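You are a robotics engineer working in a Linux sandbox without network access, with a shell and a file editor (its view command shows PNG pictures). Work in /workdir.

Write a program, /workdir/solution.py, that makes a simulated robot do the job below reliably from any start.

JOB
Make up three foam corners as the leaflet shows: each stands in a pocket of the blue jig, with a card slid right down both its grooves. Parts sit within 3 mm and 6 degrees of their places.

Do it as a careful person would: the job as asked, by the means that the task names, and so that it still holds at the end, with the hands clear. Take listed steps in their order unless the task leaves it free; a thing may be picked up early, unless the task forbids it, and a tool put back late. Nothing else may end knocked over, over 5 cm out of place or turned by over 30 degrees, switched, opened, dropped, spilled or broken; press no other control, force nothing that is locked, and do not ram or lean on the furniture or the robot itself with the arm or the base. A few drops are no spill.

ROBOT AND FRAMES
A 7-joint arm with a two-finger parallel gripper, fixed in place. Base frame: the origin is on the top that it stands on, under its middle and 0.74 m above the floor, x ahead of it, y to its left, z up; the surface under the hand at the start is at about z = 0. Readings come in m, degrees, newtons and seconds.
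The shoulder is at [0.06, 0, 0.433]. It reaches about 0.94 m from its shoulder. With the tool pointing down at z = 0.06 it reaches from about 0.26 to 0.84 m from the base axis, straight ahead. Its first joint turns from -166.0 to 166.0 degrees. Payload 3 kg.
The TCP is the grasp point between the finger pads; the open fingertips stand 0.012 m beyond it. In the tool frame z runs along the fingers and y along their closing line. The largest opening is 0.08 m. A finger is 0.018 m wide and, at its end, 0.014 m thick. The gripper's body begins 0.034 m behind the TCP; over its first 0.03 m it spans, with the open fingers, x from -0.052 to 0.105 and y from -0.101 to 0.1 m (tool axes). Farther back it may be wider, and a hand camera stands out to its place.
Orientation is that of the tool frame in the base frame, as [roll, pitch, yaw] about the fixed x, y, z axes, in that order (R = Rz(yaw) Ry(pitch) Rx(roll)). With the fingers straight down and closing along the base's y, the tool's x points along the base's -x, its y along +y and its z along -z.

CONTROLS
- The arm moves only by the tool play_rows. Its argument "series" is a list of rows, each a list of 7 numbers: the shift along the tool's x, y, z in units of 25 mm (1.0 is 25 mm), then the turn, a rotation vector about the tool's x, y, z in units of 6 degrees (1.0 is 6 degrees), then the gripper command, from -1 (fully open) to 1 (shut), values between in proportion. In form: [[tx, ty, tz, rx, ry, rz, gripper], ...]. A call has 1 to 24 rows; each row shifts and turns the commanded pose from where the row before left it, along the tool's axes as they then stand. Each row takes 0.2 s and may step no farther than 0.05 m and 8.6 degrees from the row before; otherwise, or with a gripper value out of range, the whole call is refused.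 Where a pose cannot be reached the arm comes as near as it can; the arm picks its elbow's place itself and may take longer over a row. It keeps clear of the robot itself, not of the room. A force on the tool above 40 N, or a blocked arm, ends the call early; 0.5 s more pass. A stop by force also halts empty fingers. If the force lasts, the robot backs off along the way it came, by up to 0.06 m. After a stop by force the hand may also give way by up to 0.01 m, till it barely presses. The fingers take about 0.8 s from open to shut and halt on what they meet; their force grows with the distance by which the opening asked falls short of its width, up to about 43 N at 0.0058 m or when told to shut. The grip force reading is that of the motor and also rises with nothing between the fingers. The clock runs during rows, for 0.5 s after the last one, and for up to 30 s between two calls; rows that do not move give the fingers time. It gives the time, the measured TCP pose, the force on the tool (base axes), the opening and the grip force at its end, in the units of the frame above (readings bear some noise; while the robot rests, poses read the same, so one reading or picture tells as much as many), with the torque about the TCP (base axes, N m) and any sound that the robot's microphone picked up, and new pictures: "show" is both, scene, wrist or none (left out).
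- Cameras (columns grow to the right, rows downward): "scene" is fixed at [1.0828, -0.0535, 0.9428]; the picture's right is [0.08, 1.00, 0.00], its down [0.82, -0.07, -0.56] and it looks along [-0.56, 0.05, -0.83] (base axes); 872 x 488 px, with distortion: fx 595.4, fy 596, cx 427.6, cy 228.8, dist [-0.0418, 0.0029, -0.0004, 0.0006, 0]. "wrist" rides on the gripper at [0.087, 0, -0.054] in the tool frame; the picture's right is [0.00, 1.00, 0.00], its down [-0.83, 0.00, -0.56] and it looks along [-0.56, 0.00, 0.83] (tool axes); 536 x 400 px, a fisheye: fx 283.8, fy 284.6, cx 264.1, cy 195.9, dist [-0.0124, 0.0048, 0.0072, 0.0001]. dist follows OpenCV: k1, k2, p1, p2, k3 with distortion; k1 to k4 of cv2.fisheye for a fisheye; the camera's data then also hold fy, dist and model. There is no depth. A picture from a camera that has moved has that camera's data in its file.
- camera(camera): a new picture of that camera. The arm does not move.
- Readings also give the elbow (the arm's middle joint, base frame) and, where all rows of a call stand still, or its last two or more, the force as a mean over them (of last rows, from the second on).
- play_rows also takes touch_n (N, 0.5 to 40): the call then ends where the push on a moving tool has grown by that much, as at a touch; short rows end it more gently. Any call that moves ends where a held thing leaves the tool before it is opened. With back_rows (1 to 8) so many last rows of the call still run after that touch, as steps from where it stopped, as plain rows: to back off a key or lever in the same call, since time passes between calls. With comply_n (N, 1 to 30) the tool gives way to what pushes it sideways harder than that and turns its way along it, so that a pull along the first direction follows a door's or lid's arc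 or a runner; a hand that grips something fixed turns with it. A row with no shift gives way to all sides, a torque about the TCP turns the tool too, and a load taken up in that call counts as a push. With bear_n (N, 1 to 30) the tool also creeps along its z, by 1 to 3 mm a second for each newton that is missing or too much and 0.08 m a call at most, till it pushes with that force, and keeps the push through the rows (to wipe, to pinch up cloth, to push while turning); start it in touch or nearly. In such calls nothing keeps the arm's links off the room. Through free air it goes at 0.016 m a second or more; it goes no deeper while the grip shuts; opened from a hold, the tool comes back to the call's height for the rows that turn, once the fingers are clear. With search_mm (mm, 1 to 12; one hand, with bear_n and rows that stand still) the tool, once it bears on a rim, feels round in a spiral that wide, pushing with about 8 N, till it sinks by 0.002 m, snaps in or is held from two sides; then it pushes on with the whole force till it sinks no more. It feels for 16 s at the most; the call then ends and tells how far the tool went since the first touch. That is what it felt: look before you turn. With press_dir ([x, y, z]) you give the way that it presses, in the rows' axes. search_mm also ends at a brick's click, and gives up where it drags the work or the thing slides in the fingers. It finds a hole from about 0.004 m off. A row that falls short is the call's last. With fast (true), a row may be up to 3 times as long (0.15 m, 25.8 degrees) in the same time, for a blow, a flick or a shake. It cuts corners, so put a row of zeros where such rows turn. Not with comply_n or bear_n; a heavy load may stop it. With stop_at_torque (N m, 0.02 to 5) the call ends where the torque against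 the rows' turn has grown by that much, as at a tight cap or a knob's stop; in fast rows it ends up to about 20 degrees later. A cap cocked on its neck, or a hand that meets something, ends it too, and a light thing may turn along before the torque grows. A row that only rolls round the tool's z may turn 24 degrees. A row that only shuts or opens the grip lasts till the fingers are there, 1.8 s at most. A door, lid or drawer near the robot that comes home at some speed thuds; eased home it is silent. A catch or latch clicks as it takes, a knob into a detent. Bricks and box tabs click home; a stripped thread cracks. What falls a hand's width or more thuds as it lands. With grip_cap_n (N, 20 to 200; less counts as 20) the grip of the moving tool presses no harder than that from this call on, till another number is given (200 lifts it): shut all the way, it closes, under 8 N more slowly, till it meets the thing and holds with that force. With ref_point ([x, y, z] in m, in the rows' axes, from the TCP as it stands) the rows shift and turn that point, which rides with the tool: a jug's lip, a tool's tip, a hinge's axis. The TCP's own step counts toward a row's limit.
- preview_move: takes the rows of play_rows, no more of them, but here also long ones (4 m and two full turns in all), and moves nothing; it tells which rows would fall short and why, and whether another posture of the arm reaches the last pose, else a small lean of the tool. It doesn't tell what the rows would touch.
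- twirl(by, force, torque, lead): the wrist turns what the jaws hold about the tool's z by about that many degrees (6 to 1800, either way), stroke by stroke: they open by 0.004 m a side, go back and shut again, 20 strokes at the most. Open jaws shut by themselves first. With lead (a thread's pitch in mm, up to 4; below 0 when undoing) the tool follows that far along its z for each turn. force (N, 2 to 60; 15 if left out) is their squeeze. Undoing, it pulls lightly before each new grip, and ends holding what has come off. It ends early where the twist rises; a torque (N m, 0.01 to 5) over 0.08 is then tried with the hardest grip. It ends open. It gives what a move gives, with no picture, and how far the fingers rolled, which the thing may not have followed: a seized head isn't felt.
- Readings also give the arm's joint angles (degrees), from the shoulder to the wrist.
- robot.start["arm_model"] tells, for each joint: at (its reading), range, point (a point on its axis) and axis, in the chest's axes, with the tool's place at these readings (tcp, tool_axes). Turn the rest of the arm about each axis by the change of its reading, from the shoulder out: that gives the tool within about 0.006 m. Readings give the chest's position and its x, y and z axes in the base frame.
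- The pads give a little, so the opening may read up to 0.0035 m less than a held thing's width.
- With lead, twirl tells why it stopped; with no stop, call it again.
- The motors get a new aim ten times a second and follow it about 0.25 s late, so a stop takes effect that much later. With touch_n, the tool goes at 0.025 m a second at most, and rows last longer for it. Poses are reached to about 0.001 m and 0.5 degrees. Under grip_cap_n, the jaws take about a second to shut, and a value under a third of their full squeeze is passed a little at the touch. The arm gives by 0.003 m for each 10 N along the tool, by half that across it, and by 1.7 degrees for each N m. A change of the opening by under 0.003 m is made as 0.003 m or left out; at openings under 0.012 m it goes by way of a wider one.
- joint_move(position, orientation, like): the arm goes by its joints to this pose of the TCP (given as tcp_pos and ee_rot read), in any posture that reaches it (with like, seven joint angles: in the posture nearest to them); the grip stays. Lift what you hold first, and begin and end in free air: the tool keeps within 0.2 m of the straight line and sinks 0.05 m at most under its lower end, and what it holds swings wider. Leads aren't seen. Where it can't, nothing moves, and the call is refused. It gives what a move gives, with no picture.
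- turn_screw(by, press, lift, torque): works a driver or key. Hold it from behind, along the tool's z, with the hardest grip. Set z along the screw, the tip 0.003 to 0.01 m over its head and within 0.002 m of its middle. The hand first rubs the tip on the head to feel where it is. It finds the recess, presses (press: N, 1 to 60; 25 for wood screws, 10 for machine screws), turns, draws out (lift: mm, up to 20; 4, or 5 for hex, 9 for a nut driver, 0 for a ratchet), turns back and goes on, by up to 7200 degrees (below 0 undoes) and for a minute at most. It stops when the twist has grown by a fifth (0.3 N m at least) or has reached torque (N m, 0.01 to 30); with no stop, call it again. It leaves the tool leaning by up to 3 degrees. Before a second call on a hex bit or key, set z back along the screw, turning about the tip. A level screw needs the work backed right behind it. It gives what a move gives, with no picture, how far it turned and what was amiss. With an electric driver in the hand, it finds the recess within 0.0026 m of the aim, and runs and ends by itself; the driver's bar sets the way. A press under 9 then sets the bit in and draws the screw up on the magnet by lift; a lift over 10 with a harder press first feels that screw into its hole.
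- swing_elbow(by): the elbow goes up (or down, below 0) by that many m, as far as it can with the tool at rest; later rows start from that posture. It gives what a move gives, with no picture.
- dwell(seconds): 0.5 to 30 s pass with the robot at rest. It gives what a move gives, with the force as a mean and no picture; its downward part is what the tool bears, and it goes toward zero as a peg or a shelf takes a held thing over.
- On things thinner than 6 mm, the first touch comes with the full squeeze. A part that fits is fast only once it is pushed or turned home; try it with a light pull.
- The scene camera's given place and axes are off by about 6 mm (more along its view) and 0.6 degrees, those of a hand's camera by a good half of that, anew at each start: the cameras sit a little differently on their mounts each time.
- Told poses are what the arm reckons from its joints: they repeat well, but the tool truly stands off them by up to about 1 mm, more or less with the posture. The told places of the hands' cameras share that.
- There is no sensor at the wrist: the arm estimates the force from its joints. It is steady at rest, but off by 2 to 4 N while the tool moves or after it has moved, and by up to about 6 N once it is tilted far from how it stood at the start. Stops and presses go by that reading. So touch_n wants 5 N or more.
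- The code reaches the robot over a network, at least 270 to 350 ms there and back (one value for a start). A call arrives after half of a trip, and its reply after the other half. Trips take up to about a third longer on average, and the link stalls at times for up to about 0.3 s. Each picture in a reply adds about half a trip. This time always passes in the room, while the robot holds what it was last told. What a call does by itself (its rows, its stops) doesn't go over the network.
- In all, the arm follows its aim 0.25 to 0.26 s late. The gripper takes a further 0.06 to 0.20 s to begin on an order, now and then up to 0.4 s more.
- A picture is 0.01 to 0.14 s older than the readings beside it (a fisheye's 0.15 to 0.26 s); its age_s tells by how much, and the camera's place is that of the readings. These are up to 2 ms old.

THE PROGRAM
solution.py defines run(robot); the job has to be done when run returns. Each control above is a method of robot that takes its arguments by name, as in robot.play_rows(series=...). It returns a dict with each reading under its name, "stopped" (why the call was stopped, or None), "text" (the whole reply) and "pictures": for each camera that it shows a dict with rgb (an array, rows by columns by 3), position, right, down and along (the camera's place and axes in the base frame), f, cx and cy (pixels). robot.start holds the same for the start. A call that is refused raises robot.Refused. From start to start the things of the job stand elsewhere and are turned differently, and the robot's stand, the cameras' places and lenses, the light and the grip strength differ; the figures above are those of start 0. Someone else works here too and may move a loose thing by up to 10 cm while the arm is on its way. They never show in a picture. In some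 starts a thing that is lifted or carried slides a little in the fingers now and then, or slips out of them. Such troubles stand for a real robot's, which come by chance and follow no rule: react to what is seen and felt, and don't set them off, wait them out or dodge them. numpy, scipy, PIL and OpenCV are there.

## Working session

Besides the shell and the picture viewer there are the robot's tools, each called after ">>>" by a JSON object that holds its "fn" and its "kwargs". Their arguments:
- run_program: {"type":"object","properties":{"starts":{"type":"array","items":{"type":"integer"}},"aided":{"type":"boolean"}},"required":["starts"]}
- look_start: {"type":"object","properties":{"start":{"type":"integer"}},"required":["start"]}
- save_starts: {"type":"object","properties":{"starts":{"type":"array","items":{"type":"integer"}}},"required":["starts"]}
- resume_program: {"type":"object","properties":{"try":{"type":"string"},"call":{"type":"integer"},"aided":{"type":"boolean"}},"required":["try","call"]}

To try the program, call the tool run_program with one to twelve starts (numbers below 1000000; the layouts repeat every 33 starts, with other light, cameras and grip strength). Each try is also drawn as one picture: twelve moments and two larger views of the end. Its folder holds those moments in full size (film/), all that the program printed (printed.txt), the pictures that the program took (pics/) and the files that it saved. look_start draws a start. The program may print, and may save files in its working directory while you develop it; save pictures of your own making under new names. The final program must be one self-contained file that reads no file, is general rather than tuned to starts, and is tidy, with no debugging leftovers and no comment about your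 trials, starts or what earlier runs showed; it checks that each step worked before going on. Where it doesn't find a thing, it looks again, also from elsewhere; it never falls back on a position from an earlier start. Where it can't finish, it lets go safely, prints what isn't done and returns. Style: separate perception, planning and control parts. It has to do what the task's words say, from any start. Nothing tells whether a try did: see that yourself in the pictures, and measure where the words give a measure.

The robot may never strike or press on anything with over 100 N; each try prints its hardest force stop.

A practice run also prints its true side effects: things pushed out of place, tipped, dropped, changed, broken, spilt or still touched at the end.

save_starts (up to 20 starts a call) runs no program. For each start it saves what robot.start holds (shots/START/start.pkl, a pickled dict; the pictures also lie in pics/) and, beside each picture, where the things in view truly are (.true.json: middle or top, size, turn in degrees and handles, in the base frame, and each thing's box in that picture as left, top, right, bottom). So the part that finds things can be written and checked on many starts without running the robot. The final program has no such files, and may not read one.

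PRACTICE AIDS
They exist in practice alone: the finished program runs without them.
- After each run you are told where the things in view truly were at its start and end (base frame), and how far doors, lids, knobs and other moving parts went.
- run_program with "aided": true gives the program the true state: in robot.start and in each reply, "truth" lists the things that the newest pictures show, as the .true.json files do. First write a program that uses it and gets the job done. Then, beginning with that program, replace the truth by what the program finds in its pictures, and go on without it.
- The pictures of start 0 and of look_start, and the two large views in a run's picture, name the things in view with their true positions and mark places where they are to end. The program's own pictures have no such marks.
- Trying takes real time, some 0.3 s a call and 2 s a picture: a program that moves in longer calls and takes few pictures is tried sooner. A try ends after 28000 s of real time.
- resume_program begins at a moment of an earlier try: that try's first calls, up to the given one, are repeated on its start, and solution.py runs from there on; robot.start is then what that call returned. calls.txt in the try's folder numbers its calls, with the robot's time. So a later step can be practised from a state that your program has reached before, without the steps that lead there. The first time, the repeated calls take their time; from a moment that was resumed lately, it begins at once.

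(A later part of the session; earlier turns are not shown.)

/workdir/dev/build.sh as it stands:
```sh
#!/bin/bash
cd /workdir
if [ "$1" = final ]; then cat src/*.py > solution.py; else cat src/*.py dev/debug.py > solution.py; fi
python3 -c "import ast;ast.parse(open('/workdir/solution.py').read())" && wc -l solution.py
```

```bash
cd /workdir; cat src/a_head.py src/g_job.py
```

```text
"""Make up three foam corners: stand each in a pocket of the jig and slide a card down both grooves.

The file has five parts: the shapes of the things, perception, planning, control, and the job's steps.
Lengths are in metres, angles in degrees, and a pose is a 4 x 4 matrix in the base frame.
"""
import contextlib
import itertools

import cv2
import numpy as np
from scipy.ndimage import gaussian_filter
from scipy.optimize import least_squares
from scipy.spatial.transform import Rotation
from scipy.stats import siegelslopes

MM, FAR = 0.001, 0.04
UP = np.array([0.0, 0.0, 1.0])


class Trouble(Exception):
    """A step of the job could not be done."""


# ======================================================================================
# Poses and shapes
# ======================================================================================

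def turn(axis, degrees):
    return Rotation.from_rotvec(np.radians(degrees) * np.asarray(axis, float)).as_matrix()


def make_pose(position=(0, 0, 0), axes=np.eye(3)):
    pose = np.eye(4)
    pose[:3, :3], pose[:3, 3] = axes, position
    return pose


def level_pose(x, y, z, yaw=0.0):
    return make_pose((x, y, z), turn(UP, yaw))


def inverse(pose):
    return make_pose(-pose[:3, :3].T @ pose[:3, 3], pose[:3, :3].T)


def transform(pose, points):
    return np.asarray(points) @ pose[:3, :3].T + pose[:3, 3]


def turn_about(point, axis, degrees):
    return make_pose(point, turn(axis, degrees)) @ make_pose(-point)


def shifted(pose, offset):
    return make_pose(pose[:3, 3] + offset, pose[:3, :3])


def step_pose(step):
    """The pose of a step [x, y, z, rotation vector in degrees]."""
    return make_pose(step[:3], Rotation.from_rotvec(step[3:], degrees=True).as_matrix())


def step_between(first, second):
    """The step, in the axes of the first pose, that leads to the second."""
    change = inverse(first) @ second
    return np.r_[change[:3, 3], Rotation.from_matrix(change[:3, :3]).as_rotvec(degrees=True)]


def apart(first, second):
    """Distance and angle between two poses."""
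    step = step_between(first, second)
    return np.linalg.norm(step[:3]), np.linalg.norm(step[3:])


def yaw_of(pose):
    return np.degrees(np.arctan2(pose[1, 0] - pose[0, 1], pose[0, 0] + pose[1, 1]))


def angle_between(first, second):
    return np.degrees(np.arctan2(np.linalg.norm(np.cross(first, second)), np.dot(first, second)))


def tilt_of(pose):
    return angle_between(pose[:3, 2], UP)


def lean_of(tool):
    return angle_between(tool[:3, 2], -UP)


def unit(vectors):
    return vectors / np.linalg.norm(vectors, axis=-1, keepdims=True)


def prism(outline, low, high):
    """An upright convex prism from measures in millimetres, its outline made anticlockwise."""
    outline = np.array(outline, float) * MM
    following = np.roll(outline, -1, axis=0)
    if np.sum(outline[:, 0] * following[:, 1] - outline[:, 1] * following[:, 0]) < 0:
        outline = outline[::-1]
    return outline, low * MM, high * MM


def box(x0, x1, y0, y1, z0, z1):
    return prism([(x0, y0), (x1, y0), (x1, y1), (x0, y1)], z0, z1)


class Solid:
    """A rigid shape made of prisms, with points along its outer edges and over its faces."""

    def __init__(self, prisms, colours=None, edge_gap=3 * MM, skin_gap=8 * MM):
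        self.prisms = prisms
        self.hulls = [self._planes(*p) for p in prisms]
        self.corners = np.array([[*xy, z] for outline, *levels in prisms for xy in outline for z in levels])
        self.size = np.ptp(self.corners, axis=0)
        self.middle = self.corners.min(axis=0) + self.size / 2
        self.edge_points, self.edge_ways, self.edge_faces = self._edges(np.broadcast_to(edge_gap, len(prisms)))
        self.skin, self.skin_normals, owners = self._skin(skin_gap)
        self.skin_colours = np.array(colours or [""] * len(prisms))[owners]

    @staticmethod
    def _planes(outline, low, high):
        sides = np.roll(outline, -1, axis=0) - outline
        normals = unit(np.c_[sides[:, 1], -sides[:, 0], np.zeros(len(sides))])
        return np.vstack([normals, UP, -UP]), np.r_[(normals[:, :2] * outline).sum(axis=1), high, -low]

    def _edges(self, gaps):
        found = []
        for (outline, low, high), (normals, _), gap in zip(self.prisms, self.hulls, gaps):
            for i, (a, b) in enumerate(zip(outline, np.roll(outline, -1, axis=0))):
                for start, end, other in (([*a, high], [*b, high], UP), ([*a, low], [*b, low], -UP),
                                          ([*a, low], [*a, high], normals[(i - 1) % len(outline)])):
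                    span = np.subtract(end, start)
                    count = max(1, round(np.linalg.norm(span) / gap))
                    found += [(start + span * (k + 0.5) / count, unit(span), normals[i], other)
                              for k in range(count)]
        points, ways, first, second = (np.array(column) for column in zip(*found))
        free = np.ones(len(points), bool)
        for one, other in ((first, second), (second, first)):
            free &= self.distance(points + 0.3 * MM * one - 0.1 * MM * other) > 0
        return points[free], ways[free], np.stack([first, second], axis=1)[free]

    def _skin(self, gap):
        def spread(length):
            count = max(1, round(length / gap))
            return (np.arange(count) + 0.5) / count * length

        found = []
        for owner, ((outline, low, high), (normals, limits)) in enumerate(zip(self.prisms, self.hulls)):
            for a, b, normal in zip(outline, np.roll(outline, -1, axis=0), normals):
                found += [([*(a + unit(b - a) * s), low + h], normal, owner)
                          for s in spread(np.linalg.norm(b - a)) for h in spread(high - low)]
            axes = np.array([unit(outline[1] - outline[0]), -normals[0, :2]])
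            flat = outline @ axes.T
            for offset in itertools.product(*(spread(size) for size in np.ptp(flat, axis=0))):
                xy = (flat.min(axis=0) + offset) @ axes
                if np.all(normals[:-2, :2] @ xy < limits[:-2]):
                    found += [([*xy, high], UP, owner), ([*xy, low], -UP, owner)]
        points, normals, owners = (np.array(column) for column in zip(*found))
        free = self.distance(points + 0.3 * MM * normals) > 0
        return points[free], normals[free], owners[free]

    def distance(self, points):
        """How far points lie outside the shape (below 0 inside)."""
        return np.min([(points @ normals.T - limits).max(axis=1) for normals, limits in self.hulls], axis=0)

    def nearest(self, points):
        """How near the nearest of some points comes to the shape, but FAR at the most."""
        near = np.all(np.abs(points - self.middle) < self.size / 2 + FAR, axis=1)
        return self.distance(points[near]).min(initial=FAR)

    def hides(self, points, eye, margin=-0.05 * MM):
        """Which points the shape, grown by the margin, hides from the eye."""
        hidden = np.zeros(len(points), bool)
        sight = eye - points
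        for normals, limits in self.hulls:
            rate = sight @ normals.T
            rate[np.abs(rate) < 1e-12] = 1e-12
            crossing = (limits + margin - points @ normals.T) / rate
            enter = np.where(rate < 0, crossing, 0).max(axis=1)
            leave = np.where(rate > 0, crossing, 1).min(axis=1)
            hidden |= np.maximum(enter, 0) < np.minimum(leave, 1)
        return hidden


def foam_shape():
    """Origin under the middle; wall 0 runs along x at +y, wall 1 along y at -x."""
    def from_apex(outline, low, high):
        return prism([(u - 45, 45 - v) for u, v in outline], low, high)

    def block(u0, u1, v0, v1, low, high):
        return from_apex([(u0, v0), (u1, v0), (u1, v1), (u0, v1)], low, high)

    wall_and_lip = [(0, 90, 0, 20, 0, 100), (84, 90, 20, 24.8, 18, 92), (76, 90, 24.8, 29.5, 18, 92)]
    prisms = [block(*b) for b in wall_and_lip] + [block(*b[2:4], *b[:2], *b[4:]) for b in wall_and_lip]
    prisms += [block(20, 30, 20, 30, 18, 92), block(24.8, 36, 24.8, 36, 18, 92),
               from_apex([(0, 0), (90, 0), (90, 29.5), (29.5, 90), (0, 90)], 0, 18)]
    return Solid(prisms, ["white"] * len(prisms))


def jig_shape():
    prisms = [box(-172.5, 172.5, -60, 60, 0, 14)]
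    along, across = unit(np.array([1.0, 1.0])), unit(np.array([1.0, -1.0]))
    for x in (-113, 0, 113):
        bar = [np.array([x, 0]) + along * a + across * b
               for a, b in ((-30.5, 27.4), (30.5, 27.4), (30.5, 34.4), (-30.5, 34.4))]
        prisms += [box(x - 50.7, x - 43.7, -44.3, 42.7, 14, 30), box(x - 42.7, x + 44.3, 43.7, 50.7, 14, 30),
                   prism(bar, 14, 26)]
    return Solid(prisms, ["blue"] + ["wood"] * 9, edge_gap=4 * MM)


def stand_shape():
    prisms = [box(-85, 85, -85, 85, 0, 6)]
    for x, y in itertools.product((-42, 42), (-55, 0, 55)):
        prisms += [box(x - 19, x + 19, y + side * 1.4, y + side * 8.4, 6, 24) for side in (-1, 1)]
    return Solid(prisms, ["wood"] * len(prisms), edge_gap=[3 * MM] + [12 * MM] * (len(prisms) - 1))


def finger_shape(side):
    """One finger in the tool's frame, with the jaws shut."""
    return Solid([box(-9, 9, 0, side * 14, -10, 12), box(-10, 10, side * 4, side * 20, -20, -10),
                  box(-11, 11, side * 8, side * 27, -36, -20)], edge_gap=5 * MM)


FOAM = foam_shape()
JIG = jig_shape()
STAND = stand_shape()
CARD = Solid([box(-25.5, 25.5, -1, 1, 0, 82)], ["kraft"])
LEAFLET, LEANING = Solid([box(-210, 210, 0, 2, 0, 300)], ["pale"], 6 * MM, 20 * MM), turn([1, 0, 0], -30)
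LEAFLET_BERTH = Solid([box(-230, 230, -18, 120, 0, 320)], edge_gap=0.04, skin_gap=0.2)
FINGERS = {side: finger_shape(side) for side in (-1, 1)}
PALM = Solid([box(-21, 21, -101, 101, -60, -34), box(-32, 32, -103, 103, -125, -60)], edge_gap=8 * MM)
HAND_FITTINGS = Solid([box(-52, -20, -20, 20, -95, -50), box(72, 116, -20, 20, -90, -42),
                       box(30, 75, -10, 10, -112, -62), box(-55, 55, -55, 55, -270, -125)], edge_gap=8 * MM)

FOAM_HEIGHT, CARD_HEIGHT, CARD_WIDTH = 100 * MM, 82 * MM, 51 * MM
WALL, WALL_AND_LIP, LIP_BEGINS, FINGERTIP, RAIL_HEIGHT = np.array([20, 29.5, 76, 12, 18]) * MM
APEX_FOOT, WALL_WAYS = np.array([-45, 45, 0]) * MM, np.array([[1.0, 0, 0], [0, -1.0, 0]])
APEX = unit(APEX_FOOT)
CARD_TIP, CARD_SHOULDER, CARD_HEEL = np.array([[25.5, 0, 3.5], [25.5, 0, 82], [-24.5, 0, 82]]) * MM
POCKETS = [level_pose((x + 3.1) * MM, -3.1 * MM, 14 * MM) for x in (-113, 0, 113)]
GROOVES = [level_pose(12 * MM, 22.6 * MM, 18 * MM), level_pose(-22.6 * MM, -12 * MM, 18 * MM, 90)]
SLOTS = [level_pose(x * MM, y * MM, 6 * MM) for x, y in itertools.product((-42, 42), (-55, 0, 55))]



# ======================================================================================
# The job
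# ======================================================================================

SETBACKS, STEPS, STRAY_MOVES, TUMBLED = 6, 30, 8, 35
PLACE_TOLERANCE, TURN_TOLERANCE, HEIGHT_TOLERANCE = 2.0 * MM, 3.5, 2.5 * MM
OVER_NEIGHBOURS, OVER_FENCES, LOW_CARRY = 112 * MM, 24 * MM, 48 * MM
CARD_HOVER, CARD_LIFT, CARD_RELEASE, ONE_CARD = 0.115, 0.178, 0.129, 2.5 * MM
LEAST_OPENING = {FOAM: 10 * MM, CARD: 0.35 * MM, STAND: 6 * MM}


class Job:
    """The steps of the job. Each checks its outcome and raises Trouble where that isn't right."""

    def __init__(self, robot):
        self.reach, self.world = Reach(robot.start), World()
        self.arm = Arm(robot, self.reach, self.world.obstacles)
        self.eyes = Eyes(self.arm, robot.start)
        self.scout = Scout(self.arm, self.reach, self.eyes, self.world)
        self.held = self.in_hand = self.as_pinched = None
        self.stand_shift = np.zeros(3)

    def insist(self, step, *arguments):
        """Repeat a step till it has nothing left to do, from a safe height after a setback; gives whether it got so far."""
        setbacks = 0
        for _ in range(STEPS):
            try:
                if not step(*arguments):
                    return True
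            except Trouble as trouble:
                print(f"Setback: {trouble}.")
                self.withdraw()
                setbacks += 1
                if setbacks == SETBACKS:
                    break
        return False

    def withdraw(self):
        if not self.holds():
            if self.held in (FOAM, CARD):
                self.world.lost_at[self.held].append(self.arm.tool @ self.in_hand)
            self.held = None
        try:
            if self.arm.aim[2, 3] < TRAVEL_HEIGHT:
                self.arm.move(shifted(self.arm.aim, 0.04 * UP), stride=10 * MM)
            self.arm.travel(self.reach.kept_out(at_height(self.arm.aim, max(self.arm.aim[2, 3], CARRY_HEIGHT))))
        except Trouble:
            self.arm.straighten()

    # ---- Holding

    def holds(self):
        return self.held is not None and self.arm.opening > LEAST_OPENING[self.held]

    def take(self, solid, in_hand):
        self.arm.pinch(CARD_SQUEEZE if solid is CARD else FOAM_SQUEEZE)
        self.held, self.in_hand, self.as_pinched = solid, in_hand, in_hand

    def look_with_load(self):
        """A view from the hand, and the held thing as it shows there."""
        view = self.eyes.wrist()
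        if not self.holds():
            raise Trouble("the fingers hold nothing")
        if self.held is FOAM:
            pose = fit_held_corner(view, view.tool @ self.in_hand)
        else:
            pose = fit_held_card(view, view.tool @ self.as_pinched)
        if pose is not None:
            self.in_hand = inverse(view.tool) @ pose
        return view, [(self.held, view.tool @ self.in_hand)]

    def tool_for(self, pose, height=0.0):
        """The pose of the tool that puts the held thing at a height above a pose."""
        return shifted(pose, height * UP) @ inverse(self.in_hand)

    def either_way_round(self, place):
        """A place for the held card, turned the way round that suits the wrist."""
        return max((place @ level_pose(0, 0, 0, flip) for flip in (0, 180)),
                   key=lambda pose: self.reach.roll_spare(self.tool_for(pose)))

    def release(self):
        self.arm.open({FOAM: FOAM_OPENING, CARD: 10 * MM, STAND: RAIL_OPENING}[self.held])
        self.held = None
        self.arm.move(backed_off(self.arm.aim, 0.045), stride=20 * MM)

    def empty_hand(self):
        if self.held is FOAM:
            self.rest_corner()
        elif self.held is CARD:
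            self.return_card()

    # ---- Pushing

    def back_up(self, start):
        """Lift the fingers off what they have pushed; gives how far they have come over the table."""
        self.arm.move(self.reach.within(shifted(self.arm.aim, 0.02 * UP)), stride=10 * MM)
        return (self.arm.aim - start)[:3, 3] * [1, 1, 0]

    def press_and_drag(self, start, goal, opening):
        self.arm.open(opening)
        self.arm.travel(shifted(start, 8 * MM * UP))
        self.arm.feel(shifted(start, -0.025 * UP), 3 * MM)
        self.arm.drag(goal)
        self.arm.open(opening + 10 * MM * (opening == SADDLE_OPENING))
< truncated lines 351-423 >
..._HEIGHT if tumbled else CARRY_HEIGHT)
        return OVER_NEIGHBOURS

    def rest_corner(self):
        """Put the held corner down on a free place."""
        world = self.world
        places = resting_places(self.reach, self.arm.aim @ self.in_hand, self.in_hand,
                                [world.jig, *world.vacated], world.edge, world.things())
        place = next((place for place in itertools.islice(places, 40) if self.arm.reaches(self.tool_for(place))), None)
        if place is None:
            raise Trouble("there is no free place to put the corner on")
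        self.carry_corner(place)
        self.arm.move(self.tool_for(place, 0.02))
        self.look_with_load()
        self.arm.feel(self.tool_for(place, -7 * MM), 2 * MM)
        world.note(FOAM, self.arm.tool @ self.in_hand)
        self.release()

    def seat_corner(self, pocket):
        """Bring the held corner down into a pocket, looking at both on the way, and let it go there."""
        world = self.world
        for height, doubt in ((self.carry_corner(world.seat(pocket)), 3), (OVER_FENCES, 1)):
            self.arm.move(self.tool_for(world.seat(pocket), height))
            view, load = self.look_with_load()
            jig = self.scout.confirm(view, JIG, world.jig, doubts(doubt, 1, 0.2, 1), load, POSSIBLE)
            if jig is None:
                self.withdraw()
                self.scout.find_jig()
                raise Trouble("the jig wasn't where it had been")
            world.jig = jig
        self.arm.move(self.tool_for(world.seat(pocket), OVER_FENCES - 2 * MM))
        self.arm.feel(self.tool_for(world.seat(pocket), -0.5 * MM))
        foam = self.look_with_load()[1][0][1]
        if (foam - world.seat(pocket))[2, 3] > 4 * MM:
            raise Trouble("the corner doesn't go down into its pocket")
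        world.seated[pocket] = foam
        self.release()

    def fetch_corner(self, pocket):
        """Do the next thing that brings a corner to an empty pocket."""
        seat = self.world.seat(pocket)
        if self.held is not FOAM:
            self.empty_hand()
            self.pick_corner(seat)
        elif can_seat(self.reach, self.tool_for(seat), self.world.things()):
            self.seat_corner(pocket)
        else:
            self.rest_corner()

    def centre_corner(self, pocket):
        """Slide a corner to the middle of its pocket by one of its walls, whose card the pinch takes along."""
        world = self.world
        foam, seat = world.seated[pocket], world.seat(pocket)
        grasp = plan_grasp(self.reach, foam, seat, [thing for thing in world.things(foam) if thing[0] is not CARD])
        if grasp is None or grasp.skew:
            raise Trouble("the corner can't be gripped in its pocket")
        self.grip_corner(foam, grasp)
        inward = -GROOVES[grasp.wall][:3, 1] * MM * ((pocket, grasp.wall) in world.faced)
        self.arm.feel(self.tool_for(seat @ make_pose(inward)))
        world.seated[pocket] = seat
        self.release()

    # ---- The stand

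    def confirm_stand(self, view, load=()):
        stand = self.scout.confirm(view, STAND, self.world.stand, doubts(3, 0.5, 0.1, 2), load, 0.5)
        if stand is None:
            self.scout.find_stand([self.world.stand])
            raise Trouble("the card stand wasn't where it had been")
        self.world.stand = stand

    def slide_stand(self, offset):
        """Move the stand by what the fingers hold of it."""
        start = self.arm.tool
        try:
            self.arm.move(shifted(self.arm.aim, offset), stride=8 * MM)
        finally:
            moved = (self.arm.tool - start)[:3, 3] * [1, 1, 0]
            self.world.stand, self.stand_shift = shifted(self.world.stand, moved), self.stand_shift + moved

    def put_stand_back(self):
        """Slide the empty stand back to its place by a slot's rails; gives whether it was out of place."""
        world = self.world
        if np.linalg.norm(self.stand_shift) < 0.012 or world.stocked:
            return False
        self.confirm_stand(self.scout.look_at(world.stand, height=TRAVEL_HEIGHT))
        for part in (1, 0.75, 0.5):
            tool = plan_rail_grasp(self.reach, world.stand, -part * self.stand_shift, world.apart_from_stand())
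            if tool is not None:
                break
        else:
            raise Trouble("the hand has no room to slide the card stand back")
        self.arm.open(RAIL_OPENING)
        self.arm.travel(backed_off(tool, 0.03))
        if self.arm.feel(tool) > 3 * MM:
            raise Trouble("the fingers met something on the way to the card stand")
        self.take(STAND, np.eye(4))
        try:
            if not self.holds():
                raise Trouble("the fingers missed the card stand's rails")
            self.slide_stand(-part * self.stand_shift)
        finally:
            self.release()
        self.confirm_stand(self.scout.look_at(world.stand, height=TRAVEL_HEIGHT))
        return True

    # ---- Cards

    def pinch_card(self, in_hand):
        self.take(CARD, in_hand)
        if self.arm.opening > ONE_CARD:
            self.release()
            raise Trouble("the fingers closed on more than one card")

    def pick_card(self):
        """Take the next card from the stand, first drawing the stand out by it if the one after needs room."""
        world = self.world
        if not world.stocked:
            raise Trouble("no card is left in the stand")
        slots = plan_card_order(self.reach, world.stand, world.stocked, world.jig, world.strays)
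        corners = [thing for thing in world.things() if thing[0] is FOAM]
        self.arm.open(CARD_OPENING)
        tool = plan_card_grasp(self.reach, world.stand @ SLOTS[slots[0]], corners)[0]
        self.arm.travel(self.reach.kept_out(at_height(tool, TRAVEL_HEIGHT)))
        self.confirm_stand(self.eyes.wrist())
        tool, in_hand = plan_card_grasp(self.reach, world.stand @ SLOTS[slots[0]], corners)
        self.arm.move(backed_off(tool, 0.035))
        if self.arm.feel(tool) > 3 * MM:
            raise Trouble("the fingers met something on the way to the card")
        self.pinch_card(in_hand)
        if not self.holds():
            world.stocked.remove(slots[0])
            raise Trouble("the fingers found no card in the slot")
        self.slide_stand(plan_stand_shift(self.reach, world.stand, slots[:2], world.edge, world.apart_from_stand()))
        world.stocked.remove(slots[0])
        self.arm.move(shifted(self.arm.aim, 0.025 * UP), stride=10 * MM)
        outward = away_from_robot(self.reach, world.stand) * np.clip(inside_edge(world.edge, self.arm.aim) - 0.1, 0, 0.025)
        clear = shifted(self.arm.aim, outward)
        self.arm.move(clear, at_height(clear, CARD_LIFT if world.stocked else CARD_HOVER), stride=25 * MM)
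        if not self.holds():
            raise Trouble("the card has slipped from the fingers")

    def scoop_card(self, card, way, in_hand):
        """Raise a stray card's free end with one pad, pinch it by its faces and lift it."""
        self.arm.open(SCOOP_OPENING)
        self.arm.travel(way[0])
        if self.arm.feel(way[1]) > 3 * MM:
            raise Trouble("the fingers met something on the way to the stray card")
        self.arm.move(*way[2:], stride=6 * MM)
        self.pinch_card(in_hand)
        if not self.holds():
            self.release()
            raise Trouble("the fingers missed the stray card")
        self.world.forget(card)
        self.arm.move(backed_off(self.arm.aim, 0.025), stride=10 * MM)
        self.arm.move(self.reach.within(self.reach.kept_out(at_height(self.arm.aim, CARD_LIFT))), stride=25 * MM)

    def nudge_card(self, card):
        """Drag or shove a stray card towards where it can be taken; gives where it should lie then, or None."""
        edge, things = self.world.edge, self.world.things(card)
        if drag := plan_drag(self.reach, card, edge, things):
            return shifted(card, self.press_and_drag(*drag))
        if shove := plan_shove(self.reach, card, edge, things):
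            return shifted(card, self.shove(*shove))
        return None

    def retrieve_card(self, place):
        """Bring a card that has gone astray near a place back to the stand; gives whether that worked."""
        world = self.world
        for _ in range(STRAY_MOVES):
            card = self.scout.find_astray(CARD, place)
            if card is None:
                return False
            if slots := [slot for slot in world.empty_slots() if stands_at(card, world.stand @ SLOTS[slot])]:
                world.stocked.add(slots[0])
                world.forget(card)
                return True
            for way, in_hand in scoops(self.reach, card, world.edge, world.things(card)):
                if self.arm.reaches(way[1]):
                    self.scoop_card(card, way, in_hand)
                    self.return_card()
                    return True
            place = self.nudge_card(card)
            if place is None:
                return False
            world.lost_at[CARD].append(place)
        return False

    def restock(self):
        """Retrieve a card from where one was lost; once the stand is empty, look for it everywhere else too."""
        world = self.world
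        for place in world.places_to_search(CARD)[:1 if world.stocked else None]:
            if self.retrieve_card(place):
                return

    def return_card(self):
        """Stand the held card in an empty slot. A touch on the slot's rail first tells how far the card juts out."""
        world = self.world
        slot = plan_card_order(self.reach, world.stand, world.empty_slots(), world.jig, world.strays)[0]

        def tool_for(height, aside=0.0):
            return self.tool_for(self.either_way_round(world.stand @ SLOTS[slot] @ make_pose((0, aside, 0))), height)

        self.in_hand = self.as_pinched
        self.arm.travel(tool_for(0.11), CARRY_HEIGHT)
        self.confirm_stand(self.eyes.wrist(), [(CARD, self.arm.tool @ self.in_hand)])
        self.arm.move(tool_for(RAIL_HEIGHT + 0.022, 5 * MM))
        self.arm.feel(tool_for(RAIL_HEIGHT - 0.015, 5 * MM), 2 * MM)
        jut = (self.arm.tool - tool_for(RAIL_HEIGHT, 5 * MM))[2, 3]
        self.in_hand = self.as_pinched = self.as_pinched @ make_pose(-jut * UP)
        self.arm.move(tool_for(RAIL_HEIGHT + 5 * MM, 5 * MM))
        self.look_with_load()
        for aside in (0, 0.7, -0.7, 1.4, -1.4, 2.1, -2.1):
            self.arm.move(tool_for(RAIL_HEIGHT + 5 * MM, aside * MM))
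            if self.arm.feel(tool_for(2 * MM, aside * MM), 2 * MM) < 8 * MM:
                world.stocked.add(slot)
                return self.release()
        raise Trouble("the card doesn't go into its slot")

    def face_wall(self, pocket, groove):
        """Slide a card down a groove, lined up by eye; where it catches, try a little to either side."""
        world = self.world
        if self.held is not CARD:
            self.empty_hand()
            if world.astray(CARD):
                self.restock()
            self.pick_card()
        way = inverse(world.seated[pocket]) @ self.either_way_round(world.seated[pocket] @ GROOVES[groove])

        def tool_for(height, off_wall=0.0, along=0.0):
            offset = make_pose(GROOVES[groove][:3, :3] @ [along, -off_wall, 0])
            return self.tool_for(world.seated[pocket] @ offset @ way, height)

        def line_up(height):
            self.arm.move(tool_for(height, 2 * MM))
            view, load = self.look_with_load()
            foam = self.scout.confirm(view, FOAM, world.seated[pocket], doubts(3, 1, 0.4, 2), load)
            if foam is None:
                self.withdraw()
                self.scout.find_jig()
                raise Trouble("the corner wasn't where it had been")
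            world.seated[pocket] = foam

        self.arm.travel(tool_for(0.108, 2 * MM), CARRY_HEIGHT)
        line_up(0.108)
        for along in (0, 2 * MM, -2 * MM):
            line_up(0.089)
            self.arm.move(tool_for(0.086, 2 * MM, along))
            if self.arm.feel(tool_for(0.077, 2 * MM, along), 2 * MM) < 3 * MM:
                self.arm.move(tool_for(0.077, 0, along))
                if (self.arm.feel(tool_for(0.065, 0, along), 1.5 * MM) < 3 * MM
                        and self.arm.feel(at_height(tool_for(0.0, 0, along), CARD_RELEASE), 5 * MM) < 3 * MM):
                    world.faced.add((pocket, groove))
                    return self.release()
            self.arm.move(tool_for(0.086, 0, along), stride=10 * MM)
        raise Trouble("the card doesn't go into its groove")

    def press_card(self, pocket, groove, proud):
        """Push a card that stands proud right down with the shut fingertips."""
        card = self.world.seated[pocket] @ GROOVES[groove]
        tool = plan_card_grasp(self.reach, card, [])[0]
        top = card[2, 3] + CARD_HEIGHT + FINGERTIP
        self.arm.open(0.0)
        self.arm.travel(at_height(tool, top + proud + 0.01))
        self.arm.feel(at_height(tool, top), 2 * MM, 15)
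        self.arm.move(backed_off(self.arm.aim, 0.03))

    # ---- The whole

    def advance(self, pocket):
        """Do the next thing that a pocket needs; gives whether it needed anything."""
        world = self.world
        if pocket not in world.seated:
            self.fetch_corner(pocket)
            return True
        if self.held is None:
            offset, prouds = self.scout.inspect(pocket)
            if np.linalg.norm(offset[:2]) > PLACE_TOLERANCE or abs(offset[5]) > TURN_TOLERANCE:
                self.centre_corner(pocket)
                return True
            for groove, proud in prouds.items():
                if proud > HEIGHT_TOLERANCE:
                    self.press_card(pocket, groove, proud)
                    return True
        for groove in range(len(GROOVES)):
            if (pocket, groove) not in world.faced:
                self.face_wall(pocket, groove)
                return True
        if self.held is not None:
            self.empty_hand()
            return True
        return False

    def work(self):
        """Make up the corners one after another and tidy up, then go over it all again; gives what isn't done."""
        if not self.insist(self.scout.survey):
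            return ["the jig and the card stand weren't both found, so no corner is made up"]
        for _ in range(2):
            undone = [f"the corner in pocket {pocket + 1} isn't made up"
                      for pocket in range(len(POCKETS)) if not self.insist(self.advance, pocket)]
            if not self.insist(self.empty_hand):
                undone.append("the hand still holds a part")
            elif not self.insist(self.put_stand_back):
                undone.append("the card stand isn't back in its place")
        return undone


def run(robot):
    job = Job(robot)
    undone = job.work()
    job.withdraw()
    print("Not done: " + "; ".join(undone) + "." if undone else "Done: three corners are made up.")
```

```bash
cd /workdir; cat dev/debug.py; dev/build.sh
```

```text
# ---- development tracing
import pickle as _pk, time as _tm, traceback as _tb, sys as _sys
np.set_printoptions(precision=1, suppress=True, linewidth=200)
import builtins as _bi
_TRACE = []; _SAID = []
def print(*a):
    line = ' '.join(str(x) for x in a); _TRACE.append(line)
    if line.startswith(('Setback', 'Not done', 'CRASH', 'Done')) and line not in _SAID[-2:] + [_SAID.append(line)]: _bi.print(_T['n'], line[:1500 if line.startswith('CRASH') else 110])
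_LOG = []; _T = {'truth': None, 'n': 0, 'time': 0}
_NAMES = {id(JIG): 'corner jig', id(FOAM): 'grooved foam corner', id(STAND): 'card stand', id(CARD): 'kraft facing card'}
def _pp(p): return '(%.1f %.1f %.1f y%.1f t%.1f)' % (*(p[:3, 3] * 1e3), yaw_of(p), angle_between(p[:3, 2], UP))
def _vs(solid, pose):
    ts = [t for t in (_T['truth'] or []) if t['name'] == _NAMES.get(id(solid))]
    if not ts: return ''
    c = transform(pose, solid.middle); t = min(ts, key=lambda t: np.linalg.norm(c - t['centre']))
    return ' err %s %.1f' % ((c - t['centre']) * 1e3, (yaw_of(pose) - t['yaw'] + 90) % 180 - 90)
class _Robot:
    def __init__(s, r): s.r = r; s.start = r.start; s.Refused = r.Refused
    def __getattr__(s, name):
        def call(**kw):
            rep = getattr(s.r, name)(**kw); _T['n'] += 1; _T['time'] = rep.get('time', _T['time'])
            if rep.get('truth'): _T['truth'] = rep['truth']
            f = _sys._getframe(1); who = []
            while f and len(who) < 4:
                if not f.f_code.co_name.startswith(('_', '<')): who.append(f.f_code.co_name)
                f = f.f_back
            if 'tcp_pos' in rep:
                extra = [l for l in rep['text'].split('\n') if not l.startswith(('time','tcp_pos','ee_rot','ft_f','torque','gripper_w','grasp_f','joint','elbow','chest','stopped','mean force'))]
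                print('%d %.0fs %s n%d p%s r%s w%.1f F%s q%s %s %s' % (_T['n'], rep['time'], '<'.join(who[:3]), len(kw.get('series', [])), np.array(rep['tcp_pos']) * 1e3, rep['ee_rot'], rep['gripper_width'] * 1e3,
                      rep['ft_force'], np.round(rep['joint angles']).astype(int), 'STOP ' + rep['stopped'][:150] if rep['stopped'] else '', ' | '.join(e[:120] for e in extra if e and 'pics/' not in e and 'picture' not in e)))
            else: print(_T['n'], name, rep['text'][:300])
            return rep
        return call
def _wrap_view(name):
    old = getattr(Eyes, name)
    def new(s):
        v = old(s); v.index = len(_LOG)
        _LOG.append(dict(cam=name, name=_sys._getframe(1).f_code.co_name, pic=s.arm.reply['pictures'][name], cast=v.cast, told=v.told, error=(inverse(v.told) @ v.pose) if v.calibrated else None, tool=v.tool, opening=s.arm.opening, truth=_T['truth'], call=_T['n'], fits=[]))
        print('   VIEW', v.index, name); return v
    setattr(Eyes, name, new)
_wrap_view('wrist'); _wrap_view('scene')
_locate, _find, _fhc, _cal, _pg = locate, find_things, fit_held_card, Eyes.calibrate, plan_grasp
_depth = [0]
def _keep(view, solid, pose, merit, guess=None, others=()):
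    if hasattr(view, 'index'): _LOG[view.index]['fits'].append(dict(name=_NAMES.get(id(solid)), pose=pose, merit=merit, guess=guess, others=[(_NAMES.get(id(s)), p) for s, p in others]))
def locate(view, solid, guess, doubt, others=(), *a, **k):
    pose, merit = _locate(view, solid, guess, doubt, others, *a, **k)
    if not _depth[0]:
        st = step_between(guess, pose); _keep(view, solid, pose, merit, guess, others)
        print('   locate', _NAMES.get(id(solid)), _pp(pose), 'merit %.2f' % merit, 'moved', st[:3] * 1e3, st[3:], _vs(solid, pose))
    return pose, merit
def find_things(view, kind, *a, **k):
    _depth[0] += 1; t = _tm.time(); out = _find(view, kind, *a, **k); _depth[0] -= 1
    for p, m in out[:4 if kind is FOAMS else 2]:
        if m > 0.3: print('   find', _NAMES.get(id(kind.solid)), _pp(p), 'merit %.2f' % m, _vs(kind.solid, p), '%.1fs' % (_tm.time() - t)); _keep(view, kind.solid, p, m)
    return out
def fit_held_card(view, card, *a, **k):
    out = _fhc(view, card, *a, **k)
    if out is None: print('   held card None', _vs(CARD, card)); _keep(view, CARD, card, 0, card)
    else: st = step_between(card, out); print('   held card moved', st[:3] * 1e3, st[3:], _vs(CARD, out)); _keep(view, CARD, out, 1, card)
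    return out
def _calibrate(s, *a):
    jig = _cal(s, *a); st = step_between(np.eye(4), s.mount_error)
    print('   calibrated', st[:3] * 1e3, np.round(st[3:], 2).tolist(), _pp(jig), _vs(JIG, jig)); return jig
Eyes.calibrate = _calibrate
def plan_grasp(reach, foam, *a, **k):
    out = _pg(reach, foam, *a, **k); print('   grasp', out and (out.wall, round(out.cost), out.skew, 'spare %.1f' % (reach.spare(foam @ out.tool) * 1e3))); return out
_insp = Scout.inspect
def _inspect(s, pocket):
    o, p = _insp(s, pocket); print('   OFFSET', pocket, o[:3] * 1e3, o[3:], {g: round(float(v) * 1e3) for g, v in p.items()}); return o, p
Scout.inspect = _inspect
_ins = Job.insist
def _insist(s, step, *a):
    def logged(*a):
        try: return step(*a)
        except Trouble as t:
            if 'left the tool' in str(t) or 'hold nothing' in str(t) or 'slipped' in str(t):
                at = s.arm.tool; print('Setback DROP', 'foam' if s.held is FOAM else 'card', (at[:3, 3] * 1e3).round())
            raise
    return _ins(s, logged, *a)
Job.insist = _insist
_fs = find_stray
def find_stray(views, solid, area, things):
    t = _tm.time(); card, merit = _fs(views, solid, area, things)
    odd = [(np.round(np.array(x['centre']) * 1e3).astype(int).tolist(), x['tilt']) for x in _T['truth'] or [] if x['name'] == _NAMES[id(solid)] and x['tilt'] > 3]
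    if card is None: print('Done stray None', len(views), odd)
    else:
        for v in views[-3:]: _keep(v, solid, card, merit)
        print('Done stray %s v%d/%d %.2f t%.0f%s' % (_NAMES[id(solid)][-6:], len(views), views[-1].index, merit, tilt_of(card), _vs(solid, card)[:24]), odd)
    return card, merit
def _timed(name):
    old = globals()[name]
    def new(*a):
        t = _tm.time(); out = old(*a); print('   ' + name, out and (_pp(out[0]), _pp(out[1]), out[2:]), '%.1fs' % (_tm.time() - t)); return out
    globals()[name] = new
_timed('plan_drag'); _timed('plan_shove')
_run = run
def run(robot):
    try: _run(_Robot(robot))
    except Exception: print('CRASH', _tb.format_exc())
    _pk.dump(_LOG, open('log.pkl', 'wb')); open('trace.txt', 'w').write('\n'.join(_TRACE) + '\n')
2397 solution.py
```

>>> {"fn": "run_program", "kwargs": {"starts": [18,19,20,21,22,23], "aided": true}}

```text
start 18: the program ran to its end; ended at 556 s after 282 calls; force stops 0; side effects: none; picture: runs/035_start18/film.png
truly, at the start (base frame, m): corner jig middle [0.494, -0.123, 0.015], turned -96.0 degrees; grooved foam corner middle [0.721, -0.422, 0.056], turned 137.0 degrees; kraft facing card middle [0.326, 0.09, 0.047], turned 135.0 degrees; kraft facing card middle [0.285, 0.049, 0.047], turned 135.0 degrees; grooved foam corner middle [0.636, -0.328, 0.056], turned -135.0 degrees; kraft facing card middle [0.248, 0.012, 0.047], turned 135.0 degrees; kraft facing card middle [0.264, 0.147, 0.047], turned 135.0 degrees; grooved foam corner middle [0.77, -0.29, 0.056], turned 46.0 degrees; kraft facing card middle [0.225, 0.108, 0.047], turned 135.0 degrees; kraft facing card middle [0.186, 0.069, 0.047], turned 135.0 degrees; card stand middle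 [0.256, 0.079, 0.012], turned 135.0 degrees
truly, at the end (base frame, m): corner jig middle [0.494, -0.123, 0.015], turned -96.0 degrees; grooved foam corner middle [0.478, -0.238, 0.064], turned -96.0 degrees; kraft facing card middle [0.524, -0.026, 0.073], turned 84.0 degrees; kraft facing card middle [0.512, -0.139, 0.073], turned 84.0 degrees; grooved foam corner middle [0.502, -0.014, 0.064], turned -96.0 degrees; kraft facing card middle [0.5, -0.251, 0.073], turned 84.0 degrees; kraft facing card middle [0.494, 0.01, 0.073], turned -6.0 degrees; grooved foam corner middle [0.489, -0.126, 0.064], turned -96.0 degrees; kraft facing card middle [0.481, -0.101, 0.073], turned -6.0 degrees; kraft facing card middle [0.47, -0.214, 0.073], turned -6.0 degrees; corner leaflet middle [0.239, -0.345, 0.133], turned 147.0 degrees; corner board middle [0.723, -0.333, 0.003], turned 133.0 degrees; card stand middle [0.254, 0.077, 0.012], turned 136.0 degrees
107 Setback: the arm fell short.
282 Done: three corners are made up.

start 19: the program ran to its end; ended at 523 s after 253 calls; force stops 0; side effects: none; picture: runs/035_start19/film.png
truly, at the start (base frame, m): corner jig middle [0.498, 0.361, 0.015], turned 50.0 degrees; grooved foam corner middle [0.858, 0.275, 0.056], turned -176.0 degrees; kraft facing card middle [0.217, 0.394, 0.047], turned 180.0 degrees; kraft facing card middle [0.217, 0.335, 0.047], turned 180.0 degrees; grooved foam corner middle [0.732, 0.277, 0.056], turned -88.0 degrees; kraft facing card middle [0.217, 0.284, 0.047], turned 180.0 degrees; kraft facing card middle [0.133, 0.39, 0.047], turned 180.0 degrees; grooved foam corner middle [0.795, 0.401, 0.056], turned 93.0 degrees; kraft facing card middle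 [0.133, 0.335, 0.047], turned 180.0 degrees; kraft facing card middle [0.133, 0.28, 0.047], turned 180.0 degrees; corner leaflet middle [0.514, 0.034, 0.133], turned -178.0 degrees
truly, at the end (base frame, m): corner jig middle [0.498, 0.361, 0.015], turned 50.0 degrees; grooved foam corner middle [0.575, 0.449, 0.064], turned 50.0 degrees; kraft facing card middle [0.418, 0.3, 0.073], turned 50.0 degrees; kraft facing card middle [0.492, 0.386, 0.073], turned 50.0 degrees; grooved foam corner middle [0.43, 0.276, 0.064], turned 50.0 degrees; kraft facing card middle [0.563, 0.472, 0.073], turned 50.0 degrees; kraft facing card middle [0.423, 0.251, 0.073], turned 140.0 degrees; grooved foam corner middle [0.503, 0.363, 0.064], turned 50.0 degrees; kraft facing card middle [0.496, 0.338, 0.073], turned 140.0 degrees; kraft facing card middle [0.569, 0.423, 0.073], turned 140.0 degrees; corner board middle [0.795, 0.337, 0.003], turned -180.0 degrees; corner leaflet middle [0.514, 0.034, 0.133], turned -178.0 degrees
93 Setback: the corner isn't where it was.
253 Done: three corners are made up.

start 20: the program ran to its end; ended at 555 s after 267 calls; force stops 0; side effects: none; picture: runs/035_start20/film.png
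truly, at the start (base frame, m): corner jig middle [0.448, 0.305, 0.015], turned 144.0 degrees; grooved foam corner middle [0.858, 0.225, 0.056], turned -176.0 degrees; kraft facing card middle [0.217, 0.344, 0.047], turned 180.0 degrees; kraft facing card middle [0.217, 0.285, 0.047], turned 180.0 degrees; grooved foam corner middle [0.732, 0.227, 0.056], turned -88.0 degrees; kraft facing card middle [0.217, 0.234, 0.047], turned 180.0 degrees; kraft facing card middle [0.133, 0.34, 0.047], turned 180.0 degrees; grooved foam corner middle [0.779, 0.422, 0.055], turned 50.0 degrees; kraft facing card middle [0.133, 0.285, 0.047], turned 180.0 degrees; kraft facing card middle [0.133, 0.23, 0.047], turned 180.0 degrees; card stand middle [0.175, 0.287, 0.012], turned 180.0 degrees
truly, at the end (base frame, m): corner jig middle [0.448, 0.305, 0.015], turned 144.0 degrees; grooved foam corner middle [0.447, 0.31, 0.064], turned 144.0 degrees; kraft facing card middle [0.515, 0.23, 0.073], turned 144.0 degrees; kraft facing card middle [0.425, 0.297, 0.073], turned 144.0 degrees; grooved foam corner middle [0.538, 0.243, 0.064], turned 144.0 degrees; kraft facing card middle [0.334, 0.364, 0.073], turned 144.0 degrees; kraft facing card middle [0.564, 0.239, 0.073], turned 54.0 degrees; grooved foam corner middle [0.356, 0.377, 0.064], turned 144.0 degrees; kraft facing card middle [0.472, 0.304, 0.073], turned 54.0 degrees; kraft facing card middle [0.382, 0.372, 0.073], turned 55.0 degrees; card stand middle [0.175, 0.289, 0.012], turned 180.0 degrees
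172 Setback: the fingers met something on the way to the corner.
267 Done: three corners are made up.

start 21: the program ran to its end; ended at 535 s after 264 calls; force stops 0; side effects: none; picture: runs/035_start21/film.png
truly, at the start (base frame, m): corner jig middle [0.423, 0.37, 0.015], turned -101.0 degrees; grooved foam corner middle [0.85, 0.273, 0.055], turned 134.0 degrees; kraft facing card middle [0.167, 0.394, 0.047], turned 180.0 degrees; kraft facing card middle [0.167, 0.335, 0.047], turned 180.0 degrees; grooved foam corner middle [0.65, 0.289, 0.056], turned -88.0 degrees; kraft facing card middle [0.167, 0.284, 0.047], turned 180.0 degrees; kraft facing card middle [0.083, 0.39, 0.047], turned 180.0 degrees; grooved foam corner middle [0.695, 0.486, 0.056], turned 137.0 degrees; kraft facing card middle [0.083, 0.335, 0.047], turned 180.0 degrees; kraft facing card middle [0.083, 0.28, 0.047], turned 180.0 degrees; card stand middle [0.125, 0.337, 0.012], turned 180.0 degrees; corner leaflet middle [0.482, 0.023, 0.133], turned 175.0 degrees; corner board middle [0.714, 0.349, 0.003], turned 180.0 degrees
truly, at the end (base frame, m): corner jig middle [0.423, 0.37, 0.015], turned -101.0 degrees; grooved foam corner middle [0.398, 0.257, 0.064], turned -101.0 degrees; kraft facing card middle [0.462, 0.464, 0.073], turned 79.0 degrees; kraft facing card middle [0.44, 0.354, 0.073], turned 79.0 degrees; grooved foam corner middle [0.44, 0.479, 0.064], turned -101.0 degrees; kraft facing card middle [0.42, 0.241, 0.073], turned 79.0 degrees; kraft facing card middle [0.433, 0.504, 0.073], turned 169.0 degrees; grooved foam corner middle [0.418, 0.368, 0.064], turned -101.0 degrees; kraft facing card middle [0.413, 0.394, 0.073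], turned 169.0 degrees; kraft facing card middle [0.391, 0.282, 0.073], turned 169.0 degrees; corner leaflet middle [0.482, 0.023, 0.133], turned 175.0 degrees; card stand middle [0.126, 0.336, 0.012], turned 178.0 degrees; corner board middle [0.714, 0.349, 0.003], turned 180.0 degrees
23 Setback: the corner isn't where it was.
264 Done: three corners are made up.

start 22: the program ran to its end; ended at 544 s after 269 calls; force stops 0; side effects: none; picture: runs/035_start22/film.png
truly, at the start (base frame, m): corner jig middle [0.433, 0.37, 0.015], turned 77.0 degrees; grooved foam corner middle [0.846, 0.331, 0.056], turned -170.0 degrees; kraft facing card middle [0.217, 0.394, 0.047], turned 180.0 degrees; kraft facing card middle [0.217, 0.335, 0.047], turned 180.0 degrees; grooved foam corner middle [0.72, 0.32, 0.056], turned -82.0 degrees; kraft facing card middle [0.217, 0.284, 0.047], turned 180.0 degrees; kraft facing card middle [0.133, 0.39, 0.047], turned 180.0 degrees; grooved foam corner middle [0.77, 0.45, 0.056], turned 99.0 degrees; kraft facing card middle [0.133, 0.335, 0.047], turned 180.0 degrees; kraft facing card middle [0.133, 0.28, 0.047], turned 180.0 degrees; corner leaflet middle [0.539, 0.038, 0.133], turned -177.0 degrees; corner board middle [0.777, 0.386, 0.003], turned -174.0 degrees; card stand middle [0.175, 0.337, 0.012], turned 180.0 degrees
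truly, at the end (base frame, m): corner jig middle [0.433, 0.37, 0.015], turned 77.0 degrees; grooved foam corner middle [0.461, 0.484, 0.064], turned 77.0 degrees; kraft facing card middle [0.39, 0.279, 0.073], turned 77.0 degrees; kraft facing card middle [0.415, 0.39, 0.073], turned 77.0 degrees; grooved foam corner middle [0.412, 0.263, 0.064], turned 77.0 degrees; kraft facing card middle [0.44, 0.5, 0.073], turned 77.0 degrees; kraft facing card middle [0.416, 0.238, 0.073], turned 166.0 degrees; grooved foam corner middle [0.436, 0.374, 0.064], turned 77.0 degrees; kraft facing card middle [0.441, 0.349, 0.073], turned 167.0 degrees; kraft facing card middle [0.467, 0.459, 0.073], turned 167.0 degrees; corner board middle [0.777, 0.386, 0.003], turned -174.0 degrees; card stand middle [0.175, 0.336, 0.012], turned -179.0 degrees
269 Done: three corners are made up.

start 23: the program ran to its end; ended at 618 s after 303 calls; force stops 0; side effects: none; picture: runs/035_start23/film.png
truly, at the start (base frame, m): corner jig middle [0.504, 0.369, 0.015], turned -61.0 degrees; grooved foam corner middle [0.91, 0.247, 0.056], turned 82.0 degrees; kraft facing card middle [0.231, 0.394, 0.047], turned 166.0 degrees; kraft facing card middle [0.217, 0.337, 0.047], turned 166.0 degrees; grooved foam corner middle [0.721, 0.277, 0.056], turned -89.0 degrees; kraft facing card middle [0.204, 0.287, 0.047], turned 166.0 degrees; kraft facing card middle [0.148, 0.411, 0.047], turned 166.0 degrees; grooved foam corner middle [0.791, 0.458, 0.056], turned -142.0 degrees; kraft facing card middle [0.135, 0.357, 0.047], turned 166.0 degrees; kraft facing card middle [0.122, 0.304, 0.047], turned 166.0 degrees; corner leaflet middle [0.472, 0.05, 0.133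], turned 172.0 degrees
truly, at the end (base frame, m): corner jig middle [0.504, 0.369, 0.015], turned -61.0 degrees; grooved foam corner middle [0.556, 0.265, 0.064], turned -61.0 degrees; kraft facing card middle [0.474, 0.465, 0.073], turned 119.0 degrees; kraft facing card middle [0.528, 0.366, 0.073], turned 119.0 degrees; grooved foam corner middle [0.449, 0.463, 0.064], turned -61.0 degrees; kraft facing card middle [0.582, 0.268, 0.073], turned 119.0 degrees; kraft facing card middle [0.428, 0.479, 0.073], turned 29.0 degrees; grooved foam corner middle [0.503, 0.364, 0.064], turned -61.0 degrees; kraft facing card middle [0.483, 0.38, 0.073], turned 30.0 degrees; kraft facing card middle [0.535, 0.281, 0.073], turned 29.0 degrees; corner leaflet middle [0.472, 0.05, 0.133], turned 172.0 degrees; corner board middle [0.785, 0.336, 0.003], turned 178.0 degrees; card stand middle [0.176, 0.35, 0.012], turned 167.0 degrees
22 Setback: the corner isn't where it was.
218 Setback: the jig is nowhere to be seen.
303 Done: three corners are made up.
```

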